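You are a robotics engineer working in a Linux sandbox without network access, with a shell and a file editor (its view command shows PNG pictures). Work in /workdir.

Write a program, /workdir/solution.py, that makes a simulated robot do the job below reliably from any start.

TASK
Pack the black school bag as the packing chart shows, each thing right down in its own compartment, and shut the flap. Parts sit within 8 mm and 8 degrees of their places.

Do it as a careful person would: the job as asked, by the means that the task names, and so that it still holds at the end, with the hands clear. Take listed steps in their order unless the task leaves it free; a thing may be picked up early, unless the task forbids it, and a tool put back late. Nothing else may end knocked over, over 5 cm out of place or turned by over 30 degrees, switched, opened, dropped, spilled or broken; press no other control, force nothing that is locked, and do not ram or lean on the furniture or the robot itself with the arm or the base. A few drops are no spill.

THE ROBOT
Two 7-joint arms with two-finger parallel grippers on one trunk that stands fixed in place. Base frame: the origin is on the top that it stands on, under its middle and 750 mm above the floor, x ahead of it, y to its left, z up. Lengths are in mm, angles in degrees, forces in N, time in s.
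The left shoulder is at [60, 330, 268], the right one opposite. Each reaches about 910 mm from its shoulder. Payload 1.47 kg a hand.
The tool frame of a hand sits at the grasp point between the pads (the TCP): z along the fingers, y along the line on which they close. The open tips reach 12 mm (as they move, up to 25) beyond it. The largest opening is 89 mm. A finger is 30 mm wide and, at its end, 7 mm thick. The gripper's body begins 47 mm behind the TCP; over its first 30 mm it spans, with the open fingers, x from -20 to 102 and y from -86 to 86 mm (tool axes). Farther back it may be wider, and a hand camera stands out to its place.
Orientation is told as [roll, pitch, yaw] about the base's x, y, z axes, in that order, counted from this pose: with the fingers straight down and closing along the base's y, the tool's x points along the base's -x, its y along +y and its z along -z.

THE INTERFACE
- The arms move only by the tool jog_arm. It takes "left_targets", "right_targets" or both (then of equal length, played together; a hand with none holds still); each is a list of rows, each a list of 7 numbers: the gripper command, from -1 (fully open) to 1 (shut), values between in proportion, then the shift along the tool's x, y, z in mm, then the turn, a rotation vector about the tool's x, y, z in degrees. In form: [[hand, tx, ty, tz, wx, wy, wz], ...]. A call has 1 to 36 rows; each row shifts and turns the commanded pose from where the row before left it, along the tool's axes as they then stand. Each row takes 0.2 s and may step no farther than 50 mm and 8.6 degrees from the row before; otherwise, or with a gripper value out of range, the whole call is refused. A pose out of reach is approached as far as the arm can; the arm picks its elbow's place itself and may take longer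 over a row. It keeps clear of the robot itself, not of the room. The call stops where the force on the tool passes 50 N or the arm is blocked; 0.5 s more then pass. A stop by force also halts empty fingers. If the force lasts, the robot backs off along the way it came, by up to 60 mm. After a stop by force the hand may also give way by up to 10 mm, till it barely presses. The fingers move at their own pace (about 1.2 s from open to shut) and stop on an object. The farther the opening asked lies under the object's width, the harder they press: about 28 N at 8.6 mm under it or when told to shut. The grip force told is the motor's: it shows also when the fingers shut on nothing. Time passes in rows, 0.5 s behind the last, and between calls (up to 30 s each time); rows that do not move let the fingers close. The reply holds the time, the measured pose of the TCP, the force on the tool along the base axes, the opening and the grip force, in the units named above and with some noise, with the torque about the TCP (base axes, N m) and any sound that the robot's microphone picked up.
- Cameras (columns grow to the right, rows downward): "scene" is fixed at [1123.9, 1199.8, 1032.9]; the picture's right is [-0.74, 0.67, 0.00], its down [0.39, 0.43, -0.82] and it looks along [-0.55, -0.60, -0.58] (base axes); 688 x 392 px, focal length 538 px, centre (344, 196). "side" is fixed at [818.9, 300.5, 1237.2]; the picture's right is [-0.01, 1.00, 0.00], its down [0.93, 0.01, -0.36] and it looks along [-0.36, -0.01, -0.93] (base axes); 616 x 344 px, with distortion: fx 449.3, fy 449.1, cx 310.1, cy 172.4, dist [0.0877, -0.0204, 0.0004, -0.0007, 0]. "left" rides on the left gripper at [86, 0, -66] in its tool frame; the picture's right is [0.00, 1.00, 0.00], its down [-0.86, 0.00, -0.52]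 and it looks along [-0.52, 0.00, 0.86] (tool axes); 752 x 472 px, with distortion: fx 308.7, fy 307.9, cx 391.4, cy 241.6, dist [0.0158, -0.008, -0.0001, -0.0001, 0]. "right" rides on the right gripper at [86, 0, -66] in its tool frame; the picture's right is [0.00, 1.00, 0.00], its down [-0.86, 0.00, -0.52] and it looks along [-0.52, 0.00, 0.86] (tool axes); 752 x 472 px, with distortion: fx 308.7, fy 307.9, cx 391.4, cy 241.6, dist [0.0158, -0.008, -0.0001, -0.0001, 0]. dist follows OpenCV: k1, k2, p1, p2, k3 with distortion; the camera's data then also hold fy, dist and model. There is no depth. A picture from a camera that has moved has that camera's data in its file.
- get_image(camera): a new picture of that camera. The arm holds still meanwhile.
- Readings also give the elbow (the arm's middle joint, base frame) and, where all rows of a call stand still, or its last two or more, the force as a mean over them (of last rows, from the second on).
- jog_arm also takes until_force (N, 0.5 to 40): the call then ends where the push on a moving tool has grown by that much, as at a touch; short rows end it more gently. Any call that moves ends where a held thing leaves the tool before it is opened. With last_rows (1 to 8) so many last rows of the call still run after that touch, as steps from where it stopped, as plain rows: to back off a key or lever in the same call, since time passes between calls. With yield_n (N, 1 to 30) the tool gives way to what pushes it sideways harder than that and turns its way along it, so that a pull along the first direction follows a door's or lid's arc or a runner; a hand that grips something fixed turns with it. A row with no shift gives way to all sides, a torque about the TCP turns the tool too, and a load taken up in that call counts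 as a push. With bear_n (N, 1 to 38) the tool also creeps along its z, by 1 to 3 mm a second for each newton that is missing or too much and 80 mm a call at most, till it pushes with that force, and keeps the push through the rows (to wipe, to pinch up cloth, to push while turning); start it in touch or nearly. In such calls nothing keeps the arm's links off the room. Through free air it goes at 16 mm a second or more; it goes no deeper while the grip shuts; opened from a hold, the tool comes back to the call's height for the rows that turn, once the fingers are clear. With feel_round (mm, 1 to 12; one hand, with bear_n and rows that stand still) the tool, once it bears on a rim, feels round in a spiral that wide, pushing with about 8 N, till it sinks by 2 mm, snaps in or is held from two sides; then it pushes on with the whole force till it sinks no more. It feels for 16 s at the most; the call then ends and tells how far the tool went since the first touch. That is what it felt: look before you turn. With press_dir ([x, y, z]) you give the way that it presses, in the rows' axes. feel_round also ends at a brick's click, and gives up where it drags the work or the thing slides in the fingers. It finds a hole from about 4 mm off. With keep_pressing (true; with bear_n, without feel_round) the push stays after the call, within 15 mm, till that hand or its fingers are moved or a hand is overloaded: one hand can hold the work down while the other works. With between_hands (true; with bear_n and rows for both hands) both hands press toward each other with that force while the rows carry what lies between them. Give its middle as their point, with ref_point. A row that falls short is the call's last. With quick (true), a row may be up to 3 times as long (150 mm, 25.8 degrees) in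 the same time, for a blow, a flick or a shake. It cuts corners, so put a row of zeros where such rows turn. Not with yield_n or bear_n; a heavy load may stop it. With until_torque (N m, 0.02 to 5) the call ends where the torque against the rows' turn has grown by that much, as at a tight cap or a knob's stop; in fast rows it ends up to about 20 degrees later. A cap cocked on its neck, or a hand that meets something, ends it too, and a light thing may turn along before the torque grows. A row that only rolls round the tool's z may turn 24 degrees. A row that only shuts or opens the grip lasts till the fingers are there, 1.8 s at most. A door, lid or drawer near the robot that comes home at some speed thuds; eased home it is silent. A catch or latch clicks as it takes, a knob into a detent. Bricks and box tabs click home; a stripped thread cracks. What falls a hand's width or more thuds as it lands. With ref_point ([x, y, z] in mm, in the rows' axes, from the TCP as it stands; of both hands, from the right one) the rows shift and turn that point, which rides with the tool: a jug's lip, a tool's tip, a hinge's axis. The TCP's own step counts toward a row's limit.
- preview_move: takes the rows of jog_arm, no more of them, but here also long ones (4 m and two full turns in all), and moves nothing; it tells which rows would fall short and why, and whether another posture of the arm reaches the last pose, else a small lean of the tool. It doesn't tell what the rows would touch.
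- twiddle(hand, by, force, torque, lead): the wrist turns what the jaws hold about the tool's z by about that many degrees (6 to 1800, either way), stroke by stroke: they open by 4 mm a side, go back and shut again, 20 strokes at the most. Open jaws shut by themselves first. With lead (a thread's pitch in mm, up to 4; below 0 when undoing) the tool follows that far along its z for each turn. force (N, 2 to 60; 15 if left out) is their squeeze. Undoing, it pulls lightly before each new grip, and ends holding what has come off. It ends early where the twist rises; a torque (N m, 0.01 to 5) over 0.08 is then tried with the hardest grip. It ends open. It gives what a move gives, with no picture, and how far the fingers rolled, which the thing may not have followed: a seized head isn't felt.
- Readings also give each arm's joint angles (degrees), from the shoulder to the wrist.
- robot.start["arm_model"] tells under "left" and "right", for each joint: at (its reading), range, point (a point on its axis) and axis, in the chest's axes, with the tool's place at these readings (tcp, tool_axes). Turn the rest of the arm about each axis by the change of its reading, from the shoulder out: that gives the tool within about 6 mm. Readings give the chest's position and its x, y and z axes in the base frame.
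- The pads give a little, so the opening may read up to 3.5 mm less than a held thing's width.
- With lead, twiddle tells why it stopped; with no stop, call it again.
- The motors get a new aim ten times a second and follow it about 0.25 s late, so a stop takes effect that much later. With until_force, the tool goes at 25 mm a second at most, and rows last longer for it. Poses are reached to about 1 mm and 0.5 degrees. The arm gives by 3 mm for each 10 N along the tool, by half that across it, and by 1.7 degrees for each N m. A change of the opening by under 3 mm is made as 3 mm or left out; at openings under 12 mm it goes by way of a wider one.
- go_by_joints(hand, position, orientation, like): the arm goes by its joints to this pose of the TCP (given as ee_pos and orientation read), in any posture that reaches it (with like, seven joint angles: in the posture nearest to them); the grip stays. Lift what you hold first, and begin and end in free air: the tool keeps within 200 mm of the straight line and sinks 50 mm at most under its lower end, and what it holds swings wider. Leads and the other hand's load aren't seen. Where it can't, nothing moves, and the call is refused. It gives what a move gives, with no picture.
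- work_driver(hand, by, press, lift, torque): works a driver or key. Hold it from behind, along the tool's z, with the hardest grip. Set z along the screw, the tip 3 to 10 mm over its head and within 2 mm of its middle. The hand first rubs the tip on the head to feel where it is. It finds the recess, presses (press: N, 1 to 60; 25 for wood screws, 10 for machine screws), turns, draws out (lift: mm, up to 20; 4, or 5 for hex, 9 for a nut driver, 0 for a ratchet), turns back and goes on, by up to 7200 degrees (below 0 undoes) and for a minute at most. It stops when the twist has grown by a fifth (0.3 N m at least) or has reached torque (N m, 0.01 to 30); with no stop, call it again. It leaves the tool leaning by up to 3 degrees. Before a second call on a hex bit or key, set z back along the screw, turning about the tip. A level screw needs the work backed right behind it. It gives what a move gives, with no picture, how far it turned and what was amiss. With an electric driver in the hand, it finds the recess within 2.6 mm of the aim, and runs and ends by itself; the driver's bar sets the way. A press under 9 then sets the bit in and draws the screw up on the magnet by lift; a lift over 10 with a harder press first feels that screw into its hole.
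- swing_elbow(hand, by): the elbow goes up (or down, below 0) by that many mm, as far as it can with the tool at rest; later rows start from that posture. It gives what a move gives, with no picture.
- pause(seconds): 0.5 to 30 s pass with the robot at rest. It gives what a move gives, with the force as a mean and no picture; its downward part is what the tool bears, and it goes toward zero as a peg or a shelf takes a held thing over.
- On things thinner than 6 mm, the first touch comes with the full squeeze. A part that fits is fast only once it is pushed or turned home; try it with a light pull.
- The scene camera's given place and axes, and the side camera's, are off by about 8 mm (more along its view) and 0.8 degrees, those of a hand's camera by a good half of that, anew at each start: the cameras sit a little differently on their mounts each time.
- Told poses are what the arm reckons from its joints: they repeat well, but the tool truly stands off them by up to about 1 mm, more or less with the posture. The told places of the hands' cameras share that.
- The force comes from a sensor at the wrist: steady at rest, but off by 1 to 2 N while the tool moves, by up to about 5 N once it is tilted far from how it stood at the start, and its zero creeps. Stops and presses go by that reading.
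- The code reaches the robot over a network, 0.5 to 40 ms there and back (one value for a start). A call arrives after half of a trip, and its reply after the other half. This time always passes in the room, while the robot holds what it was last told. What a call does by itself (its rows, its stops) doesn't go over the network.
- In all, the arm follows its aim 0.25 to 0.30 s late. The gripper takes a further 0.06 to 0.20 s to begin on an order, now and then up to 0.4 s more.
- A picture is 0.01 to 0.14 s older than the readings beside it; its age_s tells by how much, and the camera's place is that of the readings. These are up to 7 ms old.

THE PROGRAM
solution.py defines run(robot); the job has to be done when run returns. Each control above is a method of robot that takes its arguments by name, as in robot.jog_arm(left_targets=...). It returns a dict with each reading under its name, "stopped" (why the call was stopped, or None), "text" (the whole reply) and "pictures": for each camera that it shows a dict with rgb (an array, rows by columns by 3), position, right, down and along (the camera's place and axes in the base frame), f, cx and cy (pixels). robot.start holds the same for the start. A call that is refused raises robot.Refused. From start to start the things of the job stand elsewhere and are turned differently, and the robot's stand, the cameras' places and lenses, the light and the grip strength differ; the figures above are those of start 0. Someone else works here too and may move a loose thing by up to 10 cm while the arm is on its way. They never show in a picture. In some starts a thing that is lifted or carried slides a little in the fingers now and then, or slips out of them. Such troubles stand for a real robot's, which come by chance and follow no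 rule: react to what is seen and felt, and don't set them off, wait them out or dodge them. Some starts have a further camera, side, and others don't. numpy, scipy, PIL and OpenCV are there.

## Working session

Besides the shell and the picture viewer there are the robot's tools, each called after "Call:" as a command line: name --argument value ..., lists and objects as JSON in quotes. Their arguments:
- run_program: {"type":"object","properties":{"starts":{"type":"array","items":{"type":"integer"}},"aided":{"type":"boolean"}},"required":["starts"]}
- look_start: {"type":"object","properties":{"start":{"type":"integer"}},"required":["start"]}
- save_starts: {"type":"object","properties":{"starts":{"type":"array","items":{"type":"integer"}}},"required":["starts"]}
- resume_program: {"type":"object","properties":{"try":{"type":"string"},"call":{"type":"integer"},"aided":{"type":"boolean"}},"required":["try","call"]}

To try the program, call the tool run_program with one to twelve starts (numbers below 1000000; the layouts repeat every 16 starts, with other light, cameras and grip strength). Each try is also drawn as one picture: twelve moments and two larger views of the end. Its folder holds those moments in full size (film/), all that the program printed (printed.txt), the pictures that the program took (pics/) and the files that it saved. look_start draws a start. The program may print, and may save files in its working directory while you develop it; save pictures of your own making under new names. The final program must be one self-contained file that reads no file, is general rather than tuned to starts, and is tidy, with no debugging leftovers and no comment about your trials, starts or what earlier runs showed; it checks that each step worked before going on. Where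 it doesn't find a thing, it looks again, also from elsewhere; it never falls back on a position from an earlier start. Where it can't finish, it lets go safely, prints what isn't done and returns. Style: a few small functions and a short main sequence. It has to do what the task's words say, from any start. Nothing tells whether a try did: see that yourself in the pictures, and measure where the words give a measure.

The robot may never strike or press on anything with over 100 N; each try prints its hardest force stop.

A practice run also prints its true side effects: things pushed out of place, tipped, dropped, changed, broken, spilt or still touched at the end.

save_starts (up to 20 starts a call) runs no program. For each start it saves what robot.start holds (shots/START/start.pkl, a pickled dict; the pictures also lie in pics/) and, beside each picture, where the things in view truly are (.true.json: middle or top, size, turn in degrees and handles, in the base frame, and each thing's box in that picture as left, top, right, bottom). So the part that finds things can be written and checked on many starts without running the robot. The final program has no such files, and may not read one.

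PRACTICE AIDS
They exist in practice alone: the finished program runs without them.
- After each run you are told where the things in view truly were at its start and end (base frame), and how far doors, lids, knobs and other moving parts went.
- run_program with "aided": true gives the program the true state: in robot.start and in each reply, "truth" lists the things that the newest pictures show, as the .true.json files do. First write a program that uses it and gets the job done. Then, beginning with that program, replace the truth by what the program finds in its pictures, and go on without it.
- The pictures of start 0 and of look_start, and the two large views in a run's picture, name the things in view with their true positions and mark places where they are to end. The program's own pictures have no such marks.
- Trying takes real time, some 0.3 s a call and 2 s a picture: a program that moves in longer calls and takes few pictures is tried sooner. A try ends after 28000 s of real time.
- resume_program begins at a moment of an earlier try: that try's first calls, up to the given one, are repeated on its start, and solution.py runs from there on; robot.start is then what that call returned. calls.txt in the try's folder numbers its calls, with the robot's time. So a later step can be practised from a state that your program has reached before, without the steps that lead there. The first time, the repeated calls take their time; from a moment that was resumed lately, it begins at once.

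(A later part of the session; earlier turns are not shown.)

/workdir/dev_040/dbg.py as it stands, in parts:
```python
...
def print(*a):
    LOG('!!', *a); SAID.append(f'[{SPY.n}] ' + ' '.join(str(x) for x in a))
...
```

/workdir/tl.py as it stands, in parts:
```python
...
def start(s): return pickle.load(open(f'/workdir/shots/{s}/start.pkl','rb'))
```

```bash
cd /workdir; cat > solution.py <<'EOF'
def run(robot):
    print(robot.start["text"][:1800])
    for c in ("left","right"): robot.get_image(camera=c)
EOF
sed -n 112,170p runs/040_start212/calls.txt | tr '\n' ';'; cat runs/040_start212/printed.txt; sed -n 330,480p dev/p5_job.py
```

```text
112 209.2 s jog_arm;113 211.5 s go_by_joints;114 211.5 s get_image;115 214.4 s go_by_joints;116 214.4 s get_image;117 225.6 s go_by_joints;118 226.8 s jog_arm;119 226.8 s get_image;120 228.1 s jog_arm;121 228.1 s get_image;122 230.9 s jog_arm;123 232.8 s jog_arm;124 236.0 s jog_arm;125 239.1 s go_by_joints;126 243.1 s jog_arm;127 250.9 s jog_arm;128 254.2 s jog_arm;129 256.7 s jog_arm;130 257.9 s jog_arm;131 259.2 s jog_arm;132 261.2 s jog_arm;133 262.3 s jog_arm;134 265.0 s go_by_joints;135 265.0 s get_image;136 267.7 s go_by_joints;137 267.7 s get_image;138 271.2 s go_by_joints;139 271.2 s get_image;140 272.9 s go_by_joints;141 273.0 s get_image;142 284.6 s jog_arm;143 286.9 s go_by_joints;144 287.0 s get_image;145 289.8 s go_by_joints;146 289.9 s get_image;147 300.4 s go_by_joints;148 301.6 s jog_arm;149 301.6 s get_image;150 303.1 s jog_arm;151 303.1 s get_image;152 305.6 s jog_arm;153 307.5 s jog_arm;154 310.7 s jog_arm;155 311.9 s jog_arm;156 319.7 s jog_arm;157 323.1 s jog_arm;158 325.5 s jog_arm;159 326.6 s jog_arm;160 327.8 s jog_arm;161 329.7 s jog_arm;162 333.5 s go_by_joints;163 334.2 s jog_arm;164 336.1 s go_by_joints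;165 336.2 s get_image;166 338.9 s go_by_joints;167 339.0 s get_image;168 345.4 s go_by_joints;169 346.9 s jog_arm;170 347.0 s get_image;pack: the flowered pencil case is not where it was seen
pack: the left arm finds no free way
pack: the left arm finds no free way
pack: the left arm finds no free way
Done.
    def ways_down(places, grip):
        return (([pose.raised(200) @ grip, pose @ grip], pose) for pose in places)

    def set_down(self, hold, places):
        """Set it on one of these places; where it does not come right down, lift it again and try another."""
        for _ in range(3):
            place = self.scene.enter(self.arm, self.ways_down(places, hold.grip), hold.width + 18)
            if hold.carry(place.raised(60)):
                hold.regard(with_bag=False)
                if hold.land(place):
                    return hold.leave(18)
            hold.carry(place.raised(200))
            places.remove(place)
        raise Trouble(f"the {self.item.name} cannot be set down")

    def relocate(self, views, grips, places):
        """Bring it to one of these places by the first of these grips that allows it; tells whether one did."""
        scene, arm, item = self.scene, self.arm, self.item
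        for grip, width in grips:
            routes = [([pose @ grip for pose in (self.lift()[0], item.pose, *self.lift())], grip)]
            if all(scene.passable(arm, ways, width + 20, item) for ways in (routes, self.ways_down(places, grip))):
                with take(scene, arm, item, views, scene.enter(arm, routes, width + 20, item), width) as hold:
                    hold.carry(*self.lift(), step=25)
                    self.set_down(hold, places)
                return True
        return False

    def stand_up(self, views):
        """Take it by its top end and stand it on the other, if possible on the flat ground where it was first seen."""
        home, upright = self.item.home, np.array([self.up, -self.across, Z])
        grips = [self.grip(self.item.size[2] / 2 - 26, lean) for lean in (22, 18, 14, 10, 7, 30)]
        spots = [home @ (Z * shift) for shift in ((45, 0, -45) if home.R[2, 2] < 0.5 else (0,))]
        yaws = (-45, -60, 135, -70, 120, -90, 90, -135, 45, 180, 0)
        return self.relocate(views, grips, self.ground(upright, yaws, spots))

    def lay_out(self, views):
        """Take it by its middle and lay it down with its top end away from the bag, where it is easier to stand up."""
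        grips = [self.grip(*how) for how in product((0, -25, 25), (0, 20, -20), (0, 180))]
        yaws = np.array([0, 20, -20]) - 90 * self.arm.sense
        return self.relocate(views, grips, self.ground(np.array([Z, self.across, self.up]), yaws))


def aloft(item, pose):
    return pose.at_height(CARRY_HEIGHT + item.size[2] / 2)


def way_to_bag(scene, item):
    """The poses that draw a thing out, set it upright and bring it over its compartment from the side, past the flap."""
    place, face = scene.place(item), item.pose.R[:, 0]
    drawn = item.pose.shifted(60 * unit(Z - face * face[2] * (abs(face[2]) < 0.6)))
    high = drawn.at_height(CARRY_HEIGHT + norm(item.size) / 2)
    lifted = [aloft(item, drawn)] if item.stands else [high, Pose(high.p, place.R)]
    beside = place @ Pose(Y * (place.inv() @ item.pose).p[1])
    return [drawn, *lifted, aloft(item, beside), aloft(item, place)]


def release_height(scene, arm, item, grip):
    """How far over its place the thing has to be let go, for the fingers to stay clear."""
    hand, obstacles = scene.place(item) @ grip, scene.obstacles(arm, item)
    opened = hand_boxes(item.width + 7)
    return next((h for h in range(90) if clearance(solids(hand.raised(h), opened), obstacles) > 2.5), 90)


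def pick(scene, arm, item, views):
    """Take the thing by its top, as near the middle as there is room. Either end of a fallen box may be the top."""
    def routes(shift):
        for lean, yaw in product((0, 14, -14, 27, -27, 45, -45), (0, 180, 90, -90) if item.round else (-90, 90)):
            grip = hand_pose((0, shift, item.size[2] / 2 - GRIP_DEPTH), yaw, lean) @ Pose(-Z * tip_reach(item.width))
            height = release_height(scene, arm, item, grip)
            if height < 60 and clearance(solids(grip, hand_boxes(item.width)[-3:]), solids(Pose(), item.boxes)) > 2:
                end = scene.place(item).raised(height + 1)
                way = item.pose @ Pose(Z * 110), item.pose, *way_to_bag(scene, item), end
                yield [pose @ grip for pose in way], grip
    seen, grip = item.pose, None
    for shift, item.pose in product(item.size[1] * np.array([0, 0.18, -0.18, 0.36, -0.36]), item.likes(seen)):
        with suppress(Trouble):
            grip = scene.enter(arm, routes(shift), item.width + 7, item)
        if grip:
            return take(scene, arm, item, views, grip, item.width, 20 if item.stands else 9, item.pose.R[:, 2])
    item.pose = seen
    raise Trouble(f"the {item.name} lies where it cannot be gripped")


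def lower(scene, hold, aside):
    """Feel the held thing down into its compartment; tells whether it went in."""
    item = hold.item

    def over(bottom):
        return (scene.place(item) @ Pose(aside)).at_height(bottom + item.size[2] / 2)
    hold.regard()
    hold.carry(over(CARRY_HEIGHT - 10))
    if not hold.carry(over(ENTRY_HEIGHT), step=5, until_force=5):
        return False
    hold.regard()
    last = scene.place(item).raised(release_height(scene, hold.arm, item, hold.grip) or -2)
    for goal, step in ((over(ENTRY_HEIGHT - 8), 3), (over(ENTRY_HEIGHT - 42), 2.5), (last, 5)):
        if not hold.carry(goal, step=step, until_force=5):
            break
    return item.pose.p[2] < last.p[2] + 12


def insert(scene, hold):
    """Bring the held thing into its compartment and let go."""
    arm, item = hold.arm, hold.item
    drawn, *way = way_to_bag(scene, item)
    hold.carry(drawn, step=15)
    hold.carry(*way)
    for aside in ((0, 0, 0), (0, 0, 0), (1.5, 0, 0), (-1.5, 0, 0), (0, 2, 0), (0, -2, 0), (3, 0, 0), (-3, 0, 0)):
        if lower(scene, hold, aside):
            hold.let_go(7)
            arm.move(arm.aim.raised(40), step=10)
            arm.rise(330)
            arm.open_to(FULL_GAP)
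            return
        hold.carry(aloft(item, item.pose), step=10)
    raise Trouble(f"the {item.name} does not go into its compartment")


def seated(scene, arm, item):
    """Look whether the thing has gone right down."""
    views = [scene.picture(scene.other(arm)), scene.picture(arm)]
    scene.track_bag(views)
    item.pose = scene.place(item)
    steps, play = grid((4, 1), (6, 1.5), (30, 2), 0, 0, 0), give(2, 2, 3, 1, 1, 1)
    return follow(views, item, scene.things, steps, play, scene.bag.pose.R) > 0.35 and scene.holds(item)


def find_standing(scene, item):
    """Find the thing, and stand it up if it lies and is slim enough for that; gives the last pictures of it."""
    views = item.pose and not item.handled and look_closely(scene, item) or search(scene, item)
    item.handled = True
    for _ in range(2):
        if abs(item.pose.R[2, 2]) < 0.5 and item.size[1] < FULL_GAP - 6:
            lying = Lying(scene, item)
            if not (lying.stand_up(views) or lying.lay_out(views)):
                raise Trouble(f"the {item.name} lies where it cannot be gripped")
            views = look_closely(scene, item) or search(scene, item)
    return views


def pack(scene, item):
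    """Put the thing into its compartment, unless it is there."""
    views = find_standing(scene, item)
    if norm(item.pose.p - scene.place(item).p) < 30:
        scene.track_bag(views)
    if not scene.holds(item):
        shaft = solids(scene.place(item).raised(60), item.boxes)
        if any(clearance(shaft, other.solids()) < -3 for other in scene.items if other.pose and other is not item):
            raise Trouble(f"something lies across the compartment of the {item.name}")
        arm = scene.nearer(item.pose.p)
        scene.watch(scene.other(arm))
```

Call:
resume_program --try "041_start216" --call 293

```text
start 216: the program ran to its end; ended at 484 s after 2 calls; force stops 0; side effects: sb flap is still touched; picture: runs/043_start216/film.png
truly, at the start (base frame, mm): school bag middle [341.0, 187.0, 87.0], turned 91.0 degrees; frosted document case middle [253.0, -129.0, 89.0], turned 81.0 degrees; white magazine middle [300.0, -137.0, 86.0], turned 81.0 degrees; beige reading book middle [347.0, -144.0, 83.0], turned 81.0 degrees; green exercise book middle [395.0, -152.0, 80.0], turned 81.0 degrees; red dictionary middle [357.0, 500.0, 54.0], turned 88.0 degrees; small pencil tin middle [442.0, -160.0, 88.0], turned 81.0 degrees; small teal flask middle [294.0, 575.0, 82.0], turned 88.0 degrees; flowered pencil case middle [437.0, 506.0, 20.0], turned 178.0 degrees; school bag flap middle [203.0, 185.0, 240.0], turned to 150.0 degrees (shut 0.0, open 150.0); book rack middle [347.0, -144.0, 28.0], turned 81.0 degrees; school things tray middle [372.0, 514.0, 6.0], turned 88.0 degrees
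truly, at the end (base frame, mm): school bag middle [341.0, 187.0, 87.0], turned 91.0 degrees; frosted document case middle [297.0, 153.0, 87.0], turned 91.0 degrees; white magazine middle [320.0, 154.0, 84.0], turned 91.0 degrees; beige reading book middle [342.0, 154.0, 81.0], turned 91.0 degrees; green exercise book middle [365.0, 156.0, 78.0], turned 91.0 degrees; red dictionary middle [398.0, 110.0, 90.0], turned 91.0 degrees; small pencil tin middle [397.0, 231.0, 86.0], turned 91.0 degrees; small teal flask middle [313.0, 308.0, 84.0], turned 155.0 degrees; flowered pencil case middle [369.0, 306.0, 85.0], turned 90.0 degrees; school bag flap middle [229.0, 186.0, 263.0], turned to 130.4 degrees (shut 0.0, open 150.0); book rack middle [347.0, -144.0, 28.0], turned 81.0 degrees; school things tray middle [372.0, 514.0, 6.0], turned 88.0 degrees
truly, parts that move: school bag flap turns from 0 (shut) to 150 (open) degrees: 150 at the start, 130.4 to 150 on the way, 130.4 at the end
time: 484.1
left_ee_pos: [472.0, 325.9, 378.4]
left_orientation: [0.1, -41.7, -131.2]
left_contact_force: [-0.4, -0.3, -0.2]
left_wrist_torque: [0.01, -0.03, 0.02]
left_finger_gap: 88.8
left_finger_force: 0.1
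left_joint angles: [-10.9, 14.7, -4.8, 77.8, 26.6, 121.7, 40.0]
left_elbow: [182.1, 358.0, 538.0]
right_ee_pos: [259.6, 20.1, 242.3]
right_orientation: [0.0, -28.3, 91.3]
right_contact_force: [-0.1, -2.5, -1.4]
right_wrist_torque: [0.04, -0.12, 0.07]
right_finger_gap: 88.8
right_finger_force: 0.1
right_joint angles: [23.4, -31.8, 27.4, 147.7, 46.1, 47.8, 110.5]
right_elbow: [-55.1, -353.9, 542.1]
right joints allow a turn about the tool's z of: [70.0, -360.0]
chest position: [0.1, -0.1, 268.1]
chest axes: [[1.0, 0.0, 0.0], [0.0, 1.0, 0.0], [0.0, 0.0, 1.0]]
stopped in row 15 (right hand): the force on the tool changed by as much as was asked; the commanded pose now lies on the row's line, as far along as the tool got
```

View /workdir/runs/043_start216/film.png

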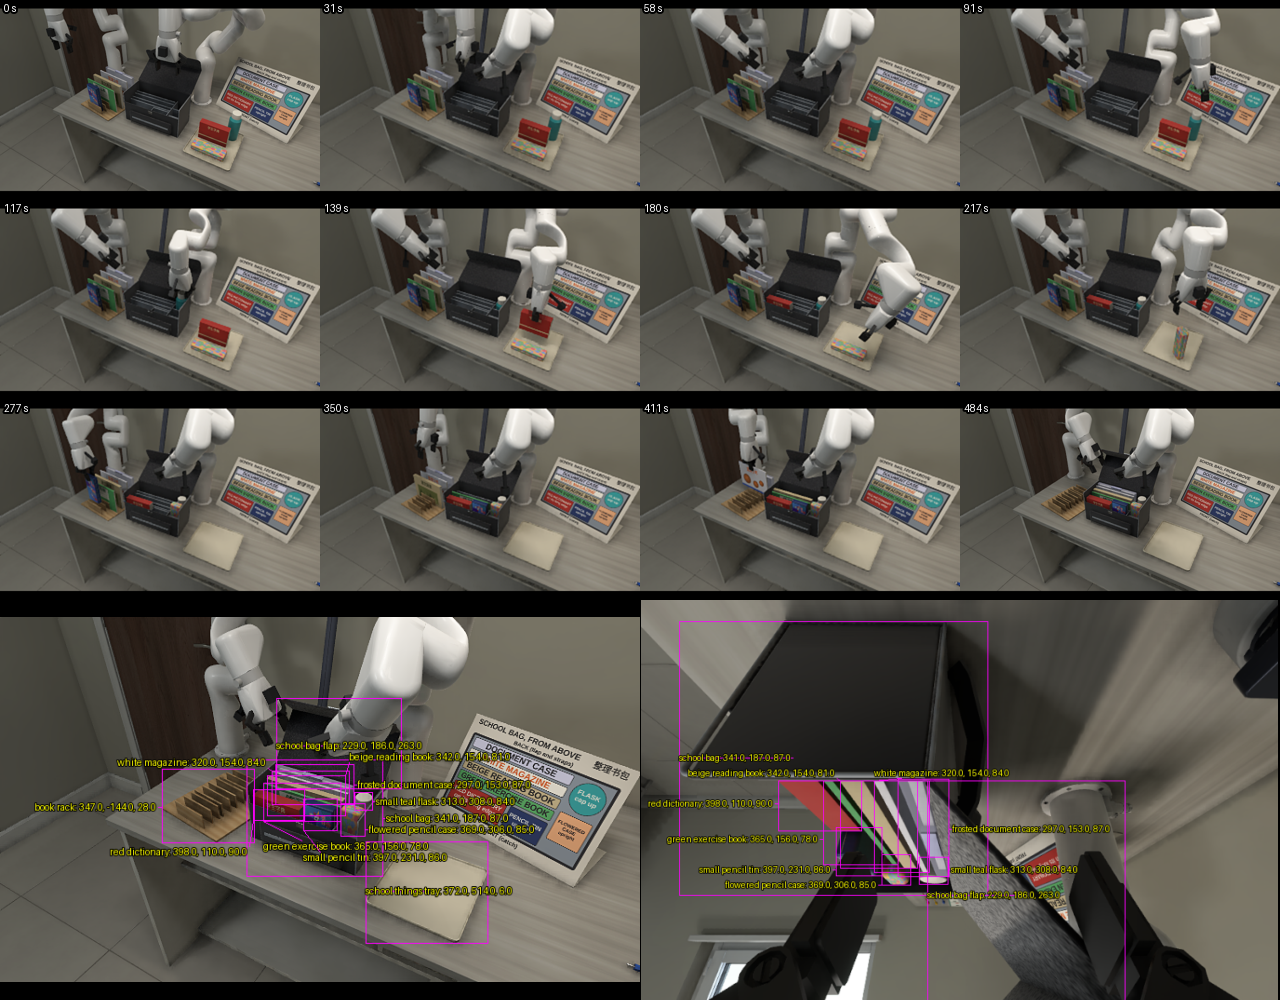

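```bash
cd /workdir; tail -14 runs/042_start216/log.txt | cut -c1-260;  tail -14 runs/042_start212/log.txt | cut -c1-260; grep -n "REFUSED\|leant" runs/042_*/log.txt | cut -c1-300; ls runs/043_start216/pics
```

```text
follow track_bag school bag 0.66 [340.5 188.1  -0. ] [0.  0.  0.6] ['287:0.90', '288:0.43'] err [-0.5  1.1 -0. ] yaw 91.0 tilt 0
follow seated document case 0.87 [298.6 153.8  85.9] [-0.1  0.5  0.6] ['287:0.81', '288:0.86'] err [-0.4  0.8 -1.1] yaw 91.0 tilt 0
seated document case True [ 0.8 -0.7 -1.1 -0.1  0.5 -0.2] err [-0.4  0.8 -1.1] yaw 91.0 tilt 0
flap open True [0.88] 150.0
  [290] 472.4 jog_ R [297.3, 159.6, 328.8] [-0.3, 13.9, 90.6] F[-0.1, -0.4, -0.2] gap 88.4/0 q[63, 28, 6, 62, -8, 103, 157] 
  [291] 476.2 go_b R [220.7, -14.8, 324.7] [0.1, -28.1, 90.5] F[-0.5, 0.4, -0.2] gap 88.4/0 q[25, -47, 20, 144, 40, 66, 119] 
  [292] 477.5 jog_ R [220.9, -14.4, 204.4] [0.2, -28.1, 90.6] F[-0.6, 0.3, -0.4] gap 88.4/0 q[29, -41, 27, 160, 51, 46, 109] 
     T school bag flap -> [379.0, 188.0, 206.0] None None 25.3
  [293] 485.6 jog_ R [344.8, 21.5, 210.9] [0.4, -28.1, 90.4] F[-1.9, -1.7, -2.2] gap 88.0/0 q[18, -14, 25, 140, 42, 41, 103] 
     T school bag flap -> [382.0, 188.0, 162.0] None None -0.0
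  [294] 487.0 jog_ R [345.9, -13.0, 211.9] [0.1, -28.1, 90.6] F[-0.6, 0.0, -0.8] gap 88.4/0 q[17, -19, 22, 144, 44, 44, 99] ['heard: click']
  [295] 488.3 jog_ R [346.3, -13.2, 349.4] [0.1, -28.0, 90.5] F[-0.5, 0.1, -0.9] gap 88.4/0 q[14, -26, 19, 127, 35, 66, 110] 
flap open False [0.11] -0.0
!! Done.
follow track_bag school bag 0.82 [305.6 202.   -0. ] [ -0.    0.  -12.3] ['287:0.85', '288:0.71'] err [-0.4 -0.  -0. ] yaw 78.0 tilt 0
follow seated document case 0.82 [255.6 179.9  85.7] [ -0.2   0.2 -12.4] ['287:0.82', '288:0.75'] err [-0.4 -0.1 -1.3] yaw 78.0 tilt 0
seated document case True [-0.6  0.8 -1.3 -0.2  0.2 -0.1] err [-0.4 -0.1 -1.3] yaw 78.0 tilt 0
flap open True [0.84] 150.0
  [290] 481.0 jog_ R [254.3, 172.3, 329.9] [0.2, -14.2, 77.9] F[-0.6, -0.4, 0.2] gap 88.8/0 q[61, 0, 7, 104, 3, 62, 169] 
  [291] 489.0 go_b R [133.7, 33.6, 328.2] [0.0, -27.9, 77.8] F[-0.4, -0.6, 0.3] gap 88.8/0 q[150, -70, -41, 142, -59, 80, -133] 
  [292] 490.4 jog_ R [133.9, 33.3, 208.7] [0.0, -27.9, 77.6] F[-0.7, -0.6, 0.4] gap 88.8/0 q[145, -73, -57, 156, -76, 69, -127] 
     T school bag flap -> [342.0, 194.0, 208.0] None None 26.2
  [293] 499.4 jog_ R [280.4, 37.1, 217.2] [0.1, -27.9, 77.5] F[-2.9, -2.6, -1.1] gap 88.4/0 q[138, -80, -66, 144, -78, 70, -150] 
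     T school bag flap -> [346.0, 193.0, 162.0] None None -0.0
  [294] 500.7 jog_ R [273.8, 3.8, 217.1] [0.0, -27.9, 77.6] F[-0.6, -0.5, 0.1] gap 88.8/0 q[131, -83, -63, 150, -76, 72, -153] ['heard: click']
  [295] 502.1 jog_ R [273.6, 3.7, 349.8] [0.0, -27.8, 77.7] F[-0.4, -0.9, 0.3] gap 88.8/0 q[138, -75, -46, 133, -59, 83, -155] 
flap open False [0.13] -0.0
!! Done.
runs/042_start212/log.txt:129:  REFUSED go_by_joints it found no way there; nothing moved
334_left.json
334_left.png
335_right.json
335_right.png
```

```bash
cd /workdir; sed -n 120,140p runs/042_start212/log.txt | cut -c1-220; sed -n 255,329p dev/p5_job.py
```

```text
  [96] 184.2 go_b L [441.4, 564.8, 167.4] [-0.1, 7.1, 89.5] F[-0.2, -0.3, -0.9] gap 88.4/0 q[66, -24, -94, 123, -21, 61, -107] 
  [97] 185.5 jog_ L [441.3, 564.9, 167.2] [-0.1, 7.1, 89.6] F[-0.2, 0.0, -0.7] gap 73.5/0 q[66, -24, -94, 123, -21, 61, -107] 
follow take flowered pencil case 0.67 [440.  509.   18.8] [-69.2  69.5  69. ] ['98:0.67'] err [-0.  -0.  -1.2] yaw 180.0 tilt 90
  [99] 186.8 jog_ L [440.8, 564.6, 81.7] [0.0, 7.2, 89.5] F[0.0, -0.3, -0.6] gap 73.5/0 q[79, -31, -110, 127, -30, 50, -102] 
follow take flowered pencil case 0.71 [439.9 508.4  16.7] [-69.2  69.5  68.9] ['100:0.71'] err [-0.1 -0.6 -3.3] yaw 180.0 tilt 90
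  [101] 189.7 jog_ L [440.9, 564.6, 34.2] [0.3, 7.5, 89.6] F[-0.1, -0.1, -0.8] gap 73.5/0 q[86, -36, -119, 127, -36, 45, -99] 
  [102] 191.6 jog_ L [440.8, 564.9, 34.4] [0.3, 7.5, 89.6] F[-0.1, 0.1, -0.6] gap 54.0/26 q[86, -36, -119, 127, -36, 45, -99] 
     T flowered pencil case -> [441.0, 509.0, 314.0] 180.0 90 
  [103] 194.7 jog_ L [441.2, 564.9, 328.2] [0.4, 7.4, 89.7] F[-0.1, 0.1, -1.5] gap 54.0/26 q[56, -21, -77, 102, -14, 86, -109] 
  REFUSED go_by_joints it found no way there; nothing moved
     T flowered pencil case -> [483.0, 483.0, 295.0] -80.0 91 
  [104] 199.1 go_b L [426.0, 482.7, 303.7] [48.0, 6.5, -163.2] F[-0.2, -0.6, -2.8] gap 54.0/26 q[35, -27, -71, 122, 23, 78, -25] 
     T flowered pencil case -> [437.0, 467.0, 284.0] 45.0 0 
  [105] 201.5 go_b L [426.2, 477.4, 339.7] [1.1, -82.9, -45.7] F[-1.3, 0.2, -1.4] gap 54.0/26 q[15, -33, -65, 141, 58, 70, 60] 
     T flowered pencil case -> [436.0, 466.0, 143.0] 45.0 0 
  [106] 203.1 jog_ L [425.4, 476.3, 199.0] [2.0, -82.8, -46.7] F[-1.4, -0.2, -1.1] gap 54.0/26 q[46, -31, -102, 144, 58, 65, 39] 
follow regard flowered pencil case 0.53 [438.9 462.9 144.1] [ -0.3  -1.  -45. ] ['107:0.42', '108:0.59'] err [ 2.9 -3.1  1.1] yaw 45.0 tilt 0
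regard flowered pencil case slide [ 0.7 -0.1  0.8 -0.  -1.1  0. ] err [ 2.9 -3.1  1.1] yaw 45.0 tilt 0 bag err [ 0.3 -0.3 -0. ] yaw 78.0 tilt 0
     T flowered pencil case -> [436.0, 467.0, 98.0] 45.0 1 
  [109] 205.8 jog_ L [425.9, 476.8, 154.2] [-0.6, -81.9, -44.1] F[-1.1, -0.3, -1.3] gap 54.0/26 q[55, -37, -111, 143, 55, 60, 36] 
     T flowered pencil case -> [436.0, 467.0, 83.0] 45.0 1 
    return Hold(scene, arm, item, width)


def set_up_bag(scene):
    """Take the bag by two of its dividers and stand it upright, with its flap clear of the left shoulder."""
    arm, bag, width = scene.right, scene.bag, 23
    before, corners = bag.pose @ Pose(Z * 110), np.array(list(product((-59, 82), (-154, 154), (0,))))

    def carried(grip):
        x = bag.pose.p[0] + 30 if bag.stands else 365
        begin, end = bag.pose @ grip, Pose((x, bag.pose.p[1], 0), turn(Z * bag.pose.yaw)) @ grip
        way = [hand @ grip.inv() for hand in [begin] + arm.path(begin, [end], 30, 12)]
        return [pose.raised(12 - (pose @ corners)[:, 2].min()) for pose in way]

    def routes():
        for lean, detour, yaw in product((0, 14, 24), (0, 100), (-90, 90)):
            grip = hand_pose((22.2, -28, 93), yaw, lean) @ Pose(-Z * tip_reach(width))
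            yield [pose @ grip for pose in (before.shifted(detour * (Z - Y)), before, bag.pose, *carried(grip))], grip
    grip = scene.enter(arm, routes(), width + 8, bag, scene.flap)
    arm.move(before @ grip)
    hold = take(scene, arm, bag, [], grip, width, 8, bag.pose.R[:, 2])
    way = carried(hold.grip)
    hold.carry(*way, step=10, spin=4)
    hold.land(way[-1].at_height(-10))
    hold.leave(8)
    bag.pose = Pose(bag.pose.at_height(0).p, turn(Z * bag.pose.yaw))


def prepare(scene):
    """Get to know the scene, and see to it that the bag stands where it can be packed."""
    survey(scene)
    shoulder = scene.left.points[0]
    if not scene.bag.stands or clearance(balls([shoulder], [30]), scene.flap.solids()) < 50:
        set_up_bag(scene)
        survey(scene)
    if not scene.bag.stands:
        raise Trouble("the bag does not stand")


class Lying:
    """A thing that lies, and the ways to take it from above and set it down anew; up is in the thing's frame."""

    def __init__(self, scene, item):
        self.scene, self.item, self.arm = scene, item, scene.nearer(item.pose.p + 130 * Y)
        scene.watch(scene.other(self.arm))
        if item.round:
            item.pose = item.pose @ Pose(R=turn(Z * np.degrees(np.arctan2(*item.pose.R[2, 1::-1]))))
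        self.up = max((X, -X, Y, -Y), key=lambda side: side @ item.pose.R[2])
        self.across = np.cross(self.up, Z)

    def grip(self, along, lean, flip=0):
        """The tool's pose in the thing's frame, and the width that it finds there."""
        item, up = self.item, self.up
        width = item.width if item.round and along > 45 else abs(self.across) @ item.size
        fingers = turn(self.across * lean) @ -up
        tips = Z * along + up * max(-3, abs(up) @ item.size / 2 - 31)
        axes = np.array([np.cross(self.across, fingers), self.across, fingers]).T
        return Pose(tips, axes) @ Pose(-Z * tip_reach(width), turn(Z * flip)), width

    def ground(self, rest, yaws, first=()):
        """Poses, turned from this one, where it rests clear of all else: at these spots first, then beside the bag."""
        item, obstacles = self.item, self.scene.obstacles(self.arm, self.item)[1:]
        beside = self.scene.bag.pose.p + (80, -340 * self.arm.sense, 0)
        spots = [*first, *sorted(grid((100, 50), (550, 50), 0) + (390, 230, 0), key=lambda spot: norm(spot - beside))]
        height = 5 + abs(rest[2]) @ item.size / 2
        poses = (Pose(spot, turn(Z * yaw) @ rest).at_height(height) for spot, yaw in product(spots, yaws))
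        return list(islice((pose for pose in poses if clearance(solids(pose, item.boxes), obstacles) > 25), 120))

    def lift(self):
        """The poses by which it is lifted, drawn in to where the arm can raise it high."""
        pose = self.item.pose
        out = (pose.p - self.arm.points[0]) * (1, 1, 0)
        return pose.raised(130), pose.shifted(-unit(out) * max(0, norm(out) - 500)).at_height(310)

    @staticmethod
```

Call:
resume_program --try "040_start212" --call 124

```text
start 212: the program ran to its end; ended at 236 s after 2 calls; force stops 0; side effects: sb pouch is still touched; picture: runs/044_start212/film.png
truly, at the start (base frame, mm): school bag middle [306.0, 202.0, 87.0], turned 78.0 degrees; frosted document case middle [274.0, -124.0, 89.0], turned 85.0 degrees; white magazine middle [322.0, -128.0, 86.0], turned 85.0 degrees; beige reading book middle [370.0, -132.0, 83.0], turned 85.0 degrees; green exercise book middle [418.0, -136.0, 80.0], turned 85.0 degrees; red dictionary middle [360.0, 500.0, 54.0], turned 90.0 degrees; small pencil tin middle [465.0, -139.0, 88.0], turned 85.0 degrees; small teal flask middle [295.0, 573.0, 82.0], turned 90.0 degrees; flowered pencil case middle [440.0, 509.0, 20.0], turned 180.0 degrees; school bag flap middle [171.0, 231.0, 240.0], turned to 150.0 degrees (shut 0.0, open 150.0); book rack middle [370.0, -132.0, 28.0], turned 85.0 degrees; school things tray middle [375.0, 515.0, 6.0], turned 90.0 degrees
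truly, at the end (base frame, mm): school bag middle [306.0, 202.0, 87.0], turned 78.0 degrees; frosted document case middle [274.0, -124.0, 89.0], turned 85.0 degrees; white magazine middle [322.0, -128.0, 86.0], turned 85.0 degrees; beige reading book middle [370.0, -132.0, 83.0], turned 85.0 degrees; green exercise book middle [418.0, -136.0, 80.0], turned 85.0 degrees; red dictionary middle [344.0, 112.0, 90.0], turned 78.0 degrees; small pencil tin middle [465.0, -139.0, 88.0], turned 85.0 degrees; small teal flask middle [306.0, 324.0, 84.0], turned 123.0 degrees; flowered pencil case middle [383.0, 537.0, 312.0], turned -176.0 degrees; school bag flap middle [171.0, 231.0, 240.0], turned to 150.0 degrees (shut 0.0, open 150.0); school things tray middle [375.0, 515.0, 6.0], turned 90.0 degrees; book rack middle [370.0, -132.0, 28.0], turned 85.0 degrees; packing chart middle [40.0, 661.0, 133.0], turned 78.0 degrees
truly, parts that move: school bag flap turns from 0 (shut) to 150 (open) degrees: 150 at the start, 150 to 150 on the way, 150 at the end
time: 236.0
left_ee_pos: [378.6, 596.3, 327.4]
left_orientation: [-1.1, 18.2, 93.7]
left_contact_force: [-0.2, -0.2, -2.3]
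left_wrist_torque: [0.04, -0.03, 0.01]
left_finger_gap: 54.0
left_finger_force: 26.2
left_joint angles: [38.0, -19.2, -74.6, 104.0, -2.3, 89.9, -120.3]
left_elbow: [26.1, 421.0, 549.0]
right_ee_pos: [406.9, 40.2, 378.3]
right_orientation: [0.1, -41.9, 119.7]
right_contact_force: [0.0, -1.1, 0.2]
right_wrist_torque: [0.09, -0.01, -0.07]
right_finger_gap: 88.8
right_finger_force: 0.0
right_joint angles: [39.9, 1.2, -11.3, 100.0, 42.5, 82.5, 81.7]
right_elbow: [111.1, -300.9, 560.1]
left joints allow a turn about the tool's z of: [110.0, -300.0]
chest position: [-0.1, 0.1, 268.1]
chest axes: [[1.0, 0.0, 0.0], [0.0, 1.0, 0.0], [0.0, 0.0, 1.0]]
```

Call:
resume_program --try "040_start212" --call 125

```text
start 212: the program ran to its end; ended at 239 s after 2 calls; force stops 0; side effects: sb pouch is still touched; picture: runs/045_start212/film.png
truly, at the start (base frame, mm): school bag middle [306.0, 202.0, 87.0], turned 78.0 degrees; frosted document case middle [274.0, -124.0, 89.0], turned 85.0 degrees; white magazine middle [322.0, -128.0, 86.0], turned 85.0 degrees; beige reading book middle [370.0, -132.0, 83.0], turned 85.0 degrees; green exercise book middle [418.0, -136.0, 80.0], turned 85.0 degrees; red dictionary middle [360.0, 500.0, 54.0], turned 90.0 degrees; small pencil tin middle [465.0, -139.0, 88.0], turned 85.0 degrees; small teal flask middle [295.0, 573.0, 82.0], turned 90.0 degrees; flowered pencil case middle [440.0, 509.0, 20.0], turned 180.0 degrees; school bag flap middle [171.0, 231.0, 240.0], turned to 150.0 degrees (shut 0.0, open 150.0); book rack middle [370.0, -132.0, 28.0], turned 85.0 degrees; school things tray middle [375.0, 515.0, 6.0], turned 90.0 degrees
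truly, at the end (base frame, mm): school bag middle [306.0, 202.0, 87.0], turned 78.0 degrees; frosted document case middle [274.0, -124.0, 89.0], turned 85.0 degrees; white magazine middle [322.0, -128.0, 86.0], turned 85.0 degrees; beige reading book middle [370.0, -132.0, 83.0], turned 85.0 degrees; green exercise book middle [418.0, -136.0, 80.0], turned 85.0 degrees; red dictionary middle [344.0, 112.0, 90.0], turned 78.0 degrees; small pencil tin middle [465.0, -139.0, 88.0], turned 85.0 degrees; small teal flask middle [306.0, 324.0, 84.0], turned 123.0 degrees; flowered pencil case middle [450.0, 534.0, 283.0], turned -67.0 degrees; school things tray middle [375.0, 515.0, 6.0], turned 90.0 degrees; school bag flap middle [171.0, 231.0, 240.0], turned to 150.0 degrees (shut 0.0, open 150.0); book rack middle [370.0, -132.0, 28.0], turned 85.0 degrees; packing chart middle [40.0, 661.0, 133.0], turned 78.0 degrees
truly, parts that move: school bag flap turns from 0 (shut) to 150 (open) degrees: 150 at the start, 150 to 150 on the way, 150 at the end
time: 238.7
left_ee_pos: [393.4, 538.3, 306.2]
left_orientation: [47.9, -1.3, -158.8]
left_contact_force: [-0.1, -0.5, -2.6]
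left_wrist_torque: [-0.08, -0.02, 0.04]
left_finger_gap: 54.0
left_finger_force: 26.2
left_joint angles: [36.4, -9.4, -87.2, 112.2, 31.4, 93.9, -32.0]
left_elbow: [54.1, 399.0, 557.0]
right_ee_pos: [406.9, 40.2, 378.3]
right_orientation: [0.0, -41.9, 119.7]
right_contact_force: [0.1, -0.9, 0.2]
right_wrist_torque: [0.08, 0.01, -0.05]
right_finger_gap: 88.8
right_finger_force: 0.0
right_joint angles: [39.9, 1.2, -11.3, 99.9, 42.5, 82.5, 81.7]
right_elbow: [111.1, -300.9, 560.1]
chest position: [-0.1, 0.1, 268.1]
chest axes: [[1.0, 0.0001, 0.0], [-0.0001, 1.0, 0.0], [0.0, 0.0, 1.0]]
```

Call:
resume_program --try "040_start212" --call 154

```text
start 212: the program ran to its end; ended at 310 s after 2 calls; force stops 0; side effects: sb pouch is still touched; picture: runs/046_start212/film.png
truly, at the start (base frame, mm): school bag middle [306.0, 202.0, 87.0], turned 78.0 degrees; frosted document case middle [274.0, -124.0, 89.0], turned 85.0 degrees; white magazine middle [322.0, -128.0, 86.0], turned 85.0 degrees; beige reading book middle [370.0, -132.0, 83.0], turned 85.0 degrees; green exercise book middle [418.0, -136.0, 80.0], turned 85.0 degrees; red dictionary middle [360.0, 500.0, 54.0], turned 90.0 degrees; small pencil tin middle [465.0, -139.0, 88.0], turned 85.0 degrees; small teal flask middle [295.0, 573.0, 82.0], turned 90.0 degrees; flowered pencil case middle [440.0, 509.0, 20.0], turned 180.0 degrees; school bag flap middle [171.0, 231.0, 240.0], turned to 150.0 degrees (shut 0.0, open 150.0); book rack middle [370.0, -132.0, 28.0], turned 85.0 degrees; school things tray middle [375.0, 515.0, 6.0], turned 90.0 degrees
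truly, at the end (base frame, mm): school bag middle [306.0, 202.0, 87.0], turned 78.0 degrees; frosted document case middle [274.0, -124.0, 89.0], turned 85.0 degrees; white magazine middle [322.0, -128.0, 86.0], turned 85.0 degrees; beige reading book middle [370.0, -132.0, 83.0], turned 85.0 degrees; green exercise book middle [418.0, -136.0, 80.0], turned 85.0 degrees; red dictionary middle [344.0, 112.0, 90.0], turned 78.0 degrees; small pencil tin middle [465.0, -139.0, 88.0], turned 85.0 degrees; small teal flask middle [306.0, 324.0, 84.0], turned 123.0 degrees; flowered pencil case middle [383.0, 532.0, 312.0], turned -176.0 degrees; school bag flap middle [171.0, 231.0, 240.0], turned to 150.0 degrees (shut 0.0, open 150.0); school things tray middle [375.0, 515.0, 6.0], turned 90.0 degrees; book rack middle [370.0, -132.0, 28.0], turned 85.0 degrees; packing chart middle [40.0, 661.0, 133.0], turned 78.0 degrees
truly, parts that move: school bag flap turns from 0 (shut) to 150 (open) degrees: 150 at the start, 150 to 150 on the way, 150 at the end
time: 310.1
left_ee_pos: [378.9, 590.4, 328.4]
left_orientation: [0.6, 14.2, 94.0]
left_contact_force: [0.0, -0.4, -2.1]
left_wrist_torque: [0.05, -0.01, 0.0]
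left_finger_gap: 54.0
left_finger_force: 26.2
left_joint angles: [29.5, -15.6, -66.0, 105.5, -2.3, 88.9, -120.6]
left_elbow: [33.1, 400.0, 556.0]
right_ee_pos: [406.9, 40.2, 378.3]
right_orientation: [0.1, -41.9, 119.7]
right_contact_force: [0.0, -1.0, 0.2]
right_wrist_torque: [0.08, 0.0, -0.07]
right_finger_gap: 88.8
right_finger_force: 0.0
right_joint angles: [39.8, 1.2, -11.2, 100.0, 42.5, 82.5, 81.7]
right_elbow: [111.1, -300.9, 560.1]
left joints allow a turn about the tool's z of: [110.0, -300.0]
chest position: [-0.1, 0.1, 268.1]
chest axes: [[1.0, 0.0, 0.0], [0.0, 1.0, 0.0], [0.0, 0.0, 1.0]]
```

```bash
cd /workdir; cat dry6.py; sed -n 165,256p dev/p5_job.py; ls shots | head -50 | tr '\n' ' '; ls dev
```

```text
import sys; A6=sys.argv[1:]
exec(open('/workdir/dry5.py').read().split("if __name__=='__main__':\n  for")[0])
def search(sc,it): return look_closely(sc,it)
_EN=Scene.enter
def en(s,arm,routes,gap,*but):
    who=inspect.stack(0)[1].function
    if who!='set_down': return _EN(s,arm,routes,gap,*but)
    routes=list(routes); ob=s.obstacles(arm); O=[]
    for room,q,pose,tag in islice(s.starts(arm,routes,gap,*but),80):
        for way in ([q],[arm.lifted(arm.q),arm.lifted(q),q]):
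            O.append((round(min(room,*[arm.room_swinging(a,b,ob) for a,b in zip([arm.q]+way,way)])),len(way),round(room)))
    out.append(f'opts {len(O)} best {sorted(O)[-1:]} here {arm.room(arm.q,ob):.0f}/{clearance(arm.swept(arm.pose),ob):.0f}')
    return _EN(s,arm,routes,gap,*but)
Scene.enter=en
for n in range(int(A6[0]),int(A6[1])):
    rng=np.random.default_rng(n); lay=int(A6[2]) if len(A6)>2 else n%16
    R=Fake(lay); out=[]; print=lambda *a,**k: out.append(' '.join(map(str,a))); sc=Scene(R); prepare(sc)
    for it in sc.items[:2]: it.pose=sc.place(it); sc.packed.append(it)
    it=sc.items[2]; p0=it.pose
    while True:
        d=np.r_[rng.uniform(-100,100,2),0]; it.pose=Pose(p0.p+d,turn(Z*rng.uniform(-15,15))@p0.R)
        if 30<norm(d)<100 and it.pose.p[0]<500 and clearance(it.solids(),sc.obstacles(sc.left,it)[1:])>8: break
    R.T['flowered pencil case']=it.pose; t0=time.time(); start=it.pose
    ok=attempt(pack,sc,it)
    sys.stdout.write(f"{n} lay {lay} {start.p[:2]} {ok} {out} cpu {time.time()-t0:.0f} links {R.worst[0]}\n"); sys.stdout.flush()
    for spot in sorted(spots, key=lambda spot: norm(spot - last)):
        views = look_round(scene, spot, 340, 4)
        if recognise(views, item, scene.things, spot) and (views := look_closely(scene, item, views)):
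            item.home = item.home or item.pose
            return views
    item.pose = None
    raise Trouble(f"the {item.name} was not found")


# ---------------------------------------------------------------- handling the things

CARRY_HEIGHT = 200.0        # of the bottom of a carried thing
ENTRY_HEIGHT = 136.0        # of its bottom, just over the dividers
GRIP_DEPTH = 20.0


class Hold:
    """A thing between the fingers; grip is the tool's pose in the thing's frame. After trouble it is put back."""

    def __init__(self, scene, arm, item, width):
        self.scene, self.arm, self.item, self.width, self.origin = scene, arm, item, width, item.pose
        arm.open_to(0)
        arm.load, self.grip = item, item.pose.inv() @ arm.pose
        self.check()

    def __enter__(self):
        return self

    def __exit__(self, *trouble):
        if self.arm.load:
            self.carry(aloft(self.item, self.item.pose), aloft(self.item, self.origin))
            self.land(self.origin)
            self.leave(18)

    def let_go(self, slack):
        self.arm.load = None
        self.arm.open_to(self.width + slack)

    def check(self):
        arm, item = self.arm, self.item
        item.pose = arm.pose @ self.grip.inv()
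        if abs(arm.gap + 1 - self.width) > 4 or "left the tool" in str(arm.stopped):
            item.pose = Pose(item.pose.at_height(self.origin.p[2]).p, self.origin.R)
            self.let_go(8)
            arm.withdraw(400)
            raise Trouble(f"the {item.name} is not in the fingers")

    def carry(self, *goals, **options):
        """Take the thing through these poses; tells whether it got there."""
        reached = self.arm.move(*[goal @ self.grip for goal in goals], **options)
        self.check()
        return reached

    def regard(self, with_bag=True):
        """See anew how the thing hangs in the fingers and where the bag stands."""
        scene, item, axes = self.scene, self.item, self.arm.pose.R
        views = [scene.picture(scene.other(self.arm)), scene.picture(self.arm)]
        sliding = give(3, 0.5, 3, 0.3, 2, 0.3, axes=axes)
        follow(views, item, scene.things, grid((24, 2), 0, (20, 2), 0, (15, 1.5), 0), sliding, axes)
        if with_bag:
            scene.track_bag(views)
            fit(views, {item: sliding, scene.bag: 400 * scene.bag.nudge}, scene.things, spreads=(1, 1))
        self.grip = item.pose.inv() @ self.arm.pose

    def land(self, pose):
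        """Lower the thing onto this place till it bears; tells whether it came right down."""
        self.carry(pose.raised(15), step=5, until_force=5)
        if "blocked" not in str(self.arm.stopped):
            self.carry(self.item.pose.raised(-30), step=2, until_force=3)
        return self.item.pose.p[2] < pose.p[2] + 10

    def leave(self, slack):
        self.let_go(slack)
        self.arm.move(self.arm.aim.raised(60), step=20)
        self.arm.rise(330)


def take(scene, arm, item, views, grip, width, slack=20, side=Z):
    """Come at the thing from that side, looking on the way whether it is still there, and grip it."""
    arm.open_to(width + slack)
    for distance in (GRIP_DEPTH + 25, 0):
        views = views + [scene.picture(arm)]
        follow(views[-1:], item, scene.things, grid((4, 1), (4, 1), 0, 0, 0, 0), item.freedom)
        there = support(views[-1:], item, scene.things) > 0.25
        fit(views, {item: item.freedom}, scene.things)
        goal = (item.pose @ grip).shifted(side * distance)
        if not (there and (arm.move(goal) if distance else arm.feel(goal))):
            arm.move(arm.aim.shifted(side * 60))
            arm.rise(330)
            raise Trouble(f"the {item.name} is not where it was seen")
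    return Hold(scene, arm, item, width)

0 1 10 11 12 13 14 148 15 16 17 18 19 2 20 21 22 23 24 25 26 27 28 29 3 30 31 34 4 5 50 6 66 7 8 82 9 arm_old.py
base.py
dbg.py
drop1.py
drop2.py
e1.py
e2.py
e3.py
e4.py
e5.py
e6.py
e7.py
f1.py
p1_geo.py
p2_models.py
p3_vision.py
p4_arm.py
p5_job.py
```

```bash
cd /workdir; sed -n 1,60p dry5.py | cut -c1-200; cat dev/f1.py | head -30; grep -n "class Item" -A45 dev/p2_models.py | head -90
```

```text
import sys; ARGS=sys.argv[1:]; sys.argv=['x']
exec(open('/workdir/dry.py').read().split("if __name__")[0])
VERB=False; lower=_L
_H=Hold.__init__
def hinit(s,*a):
    global HOLD; HOLD=s; _H(s,*a)
Hold.__init__=hinit
LOAD={}
_note=Fake.note
def note(s,h):
    _note(s,h); arm=getattr(SC,h); a=s.a[h]
    if arm.load and arm.load is not SC.bag and hasattr(HOLD,'grip'):
        it=arm.load; prev=getattr(s,'prev',None)
        poses=[a.pose] if prev is None or prev[0] is not HOLD or not prev[1].near(a.pose,51,10) else a.path(prev[1],[a.pose],8,3)
        s.prev=(HOLD,a.pose)
        for P in poses:
            p=P@HOLD.grip.inv(); body=solids(p,it.boxes)
            if p.p[2]-abs(p.R[2])@it.size/2>190:
                c=clearance(body,SC.obstacles(arm))
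                LOAD[it.name[:2]]=min(LOAD.get(it.name[:2],99),round(c))
Fake.note=note
NOISE=np.random.default_rng(1)
def gbj(s,hand,position,orientation,like):
    a=s.a[hand]; a.pose=Pose(position,Rotation.from_euler('xyz',orientation,degrees=True).as_matrix()@DOWN)
    q=a.solve(np.array(like)+NOISE.normal(0,1,7),a.pose,20); a.q=np.array(like) if q is None else q; s.note(hand); return s.reply()
Fake.go_by_joints=gbj
RACK=['frosted document case','white magazine','beige reading book','green exercise book','small pencil tin']; TRAY=['red dictionary','small teal flask','flowered pencil case']
def layout(seed):
    global R
    if seed<16: R=Fake(seed); return
    rng=np.random.default_rng(seed)
    while True:
        a,b,c,d=rng.integers(16,size=4); R=Fake(int(d)); T={}
        for n,names in ((a,['school bag']),(b,RACK),(c,TRAY)):
            src=Fake(int(n)).T; mid=np.mean([src[k].p for k in names],0)*(1,1,0)
            j=Pose(mid+np.r_[rng.uniform(-8,8,2),0],turn(Z*rng.uniform(-4,4)))@Pose(-mid)
            for k in names: T[k]=j@src[k]
        bag=Bag(); bag.pose=T['school bag']; items=make_items()
        for it in items: it.pose=T[NAMES.get(it.name,it.name)]
        if min(clearance(it.solids(),bag.solids()) for it in items)>25 and clearance(Flap(bag).solids(),balls([(60,330,268)],[30]))>10: break
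    R.T=T
if __name__=='__main__':
  for n in range(int(ARGS[0]),int(ARGS[1])):
    layout(n); LOAD.clear(); t0=time.time(); out=[]; print=lambda *a,**k: out.append(' '.join(map(str,a))); run(R)
    sys.stdout.write(f"{n} {out} calls {R.n} cpu {time.time()-t0:.0f} links {R.worst[0]} {R.worst[3][1:3]} load {' '.join(f'{k}{v}' for k,v in LOAD.items())}\n"); sys.stdout.flush()

_land, _seated, ONCE = Hold.land, seated, {}
def land(h, pose):
    if h.item.name.startswith('flow') and not ONCE.get(id(SPY)):
        ONCE[id(SPY)] = True; h.carry(pose.raised(45), step=5); print('short landing'); return h.item.pose.p[2] < pose.p[2] + 10
    r = _land(h, pose); LOG('landed', r, h.item.pose.p[2] - pose.p[2]); return r
Hold.land = land
def seated(s, a, t):
    r = _seated(s, a, t)
    if t.name.startswith(('teal', 'doc')) and not ONCE.get((id(SPY), t.name)):
        ONCE[id(SPY), t.name] = True; return False
    return r
55:class Item(Thing):
56-    """One of the things to pack; place is the middle of its compartment's floor, home is where it was first seen."""
57-    freedom, home = give(5, 5, 2, 0.5, 0.5, 3), None
58-
59-    def __init__(self, name, size, place, colours, rounding=0.0):
60-        self.size = np.array(size, float)
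61-        half = self.size / 2
62-        super().__init__(name, [box_edges(-half, half, rounding)], [(-half, half)], colours, 0.5 + 0.3 * rounding)
63-        self.place = Pose(place).raised(half[2])
64-        self.width, self.round = self.size[0], False
65-        ways = np.eye(3), np.array([-Z, -X, Y]).T, np.array([X, -Z, Y]).T
66-        self.rests = [Pose(Z * (5 + abs(R[2]) @ half), R) for R in ways]
67-        self.inside = grid(*[(1, 0.5)] * 3) * (half - 3)
68-
69-    @property
70-    def top(self):
71-        return self.pose.p[2] + abs(self.pose.R[2]) @ self.size / 2
72-
73-    def likes(self, pose):
74-        """The pose and those in which the thing would look the same, the nearest to how it was last seen first."""
75-        poses = [pose] + [pose @ Pose(R=turn(180 * axis)) for axis in (X, Y, Z) if not self.round]
76-        last = (self.pose or Pose(pose.p)) @ self.inside
77-        return sorted(poses, key=lambda like: norm(like @ self.inside - last, axis=1).sum())
78-
79-    def marks(self, R):
80-        """Points that show in its colours from above, when it is turned by R, and their weights."""
81-        points = self.inside @ R.T
82-        points = points[points[:, 2] > points[:, 2].max() - 1]
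83-        return points, np.full(len(points), 1 / len(points) / self.share)
84-
85-
86-def make_flask():
87-    teal = [(-0.88, 0.07, -0.45), (-0.62, 0.03, -0.5), (-0.38, 0, -0.5)]
88-    flask = Item("teal flask", (55, 55, 156), (-25, 119.7, 6), teal)
89-    flask.edges = np.vstack([tube_edges(27.3, -78, 42.5, 3.5), tube_edges(20.7, 48.7, 77.6, 2.7)])
90-    flask.core = np.array([((-19, -19, -77), (19, 19, 42)), ((-14, -14, 42), (14, 14, 76))])
91-    flask.inside = np.array([turn(Z * angle) @ (24.5, 0, z)
92-                             for angle in range(0, 360, 30) for z in (-60, -35, -10, 15, 42)])
93-    flask.rests[2] = Pose(R=turn(Z * 180)) @ flask.rests[1]
94-    flask.boxes = np.array([((-27.5, -16, -78), (27.5, 16, 46)), ((-16, -27.5, -78), (16, 27.5, 46)),
95-                            ((-19, -19, 46), (19, 19, 78))])
96-    flask.width, flask.round, flask.share = 41.5, True, 0.6
97-    return flask
98-
99-
100-def make_pencil_case():
```

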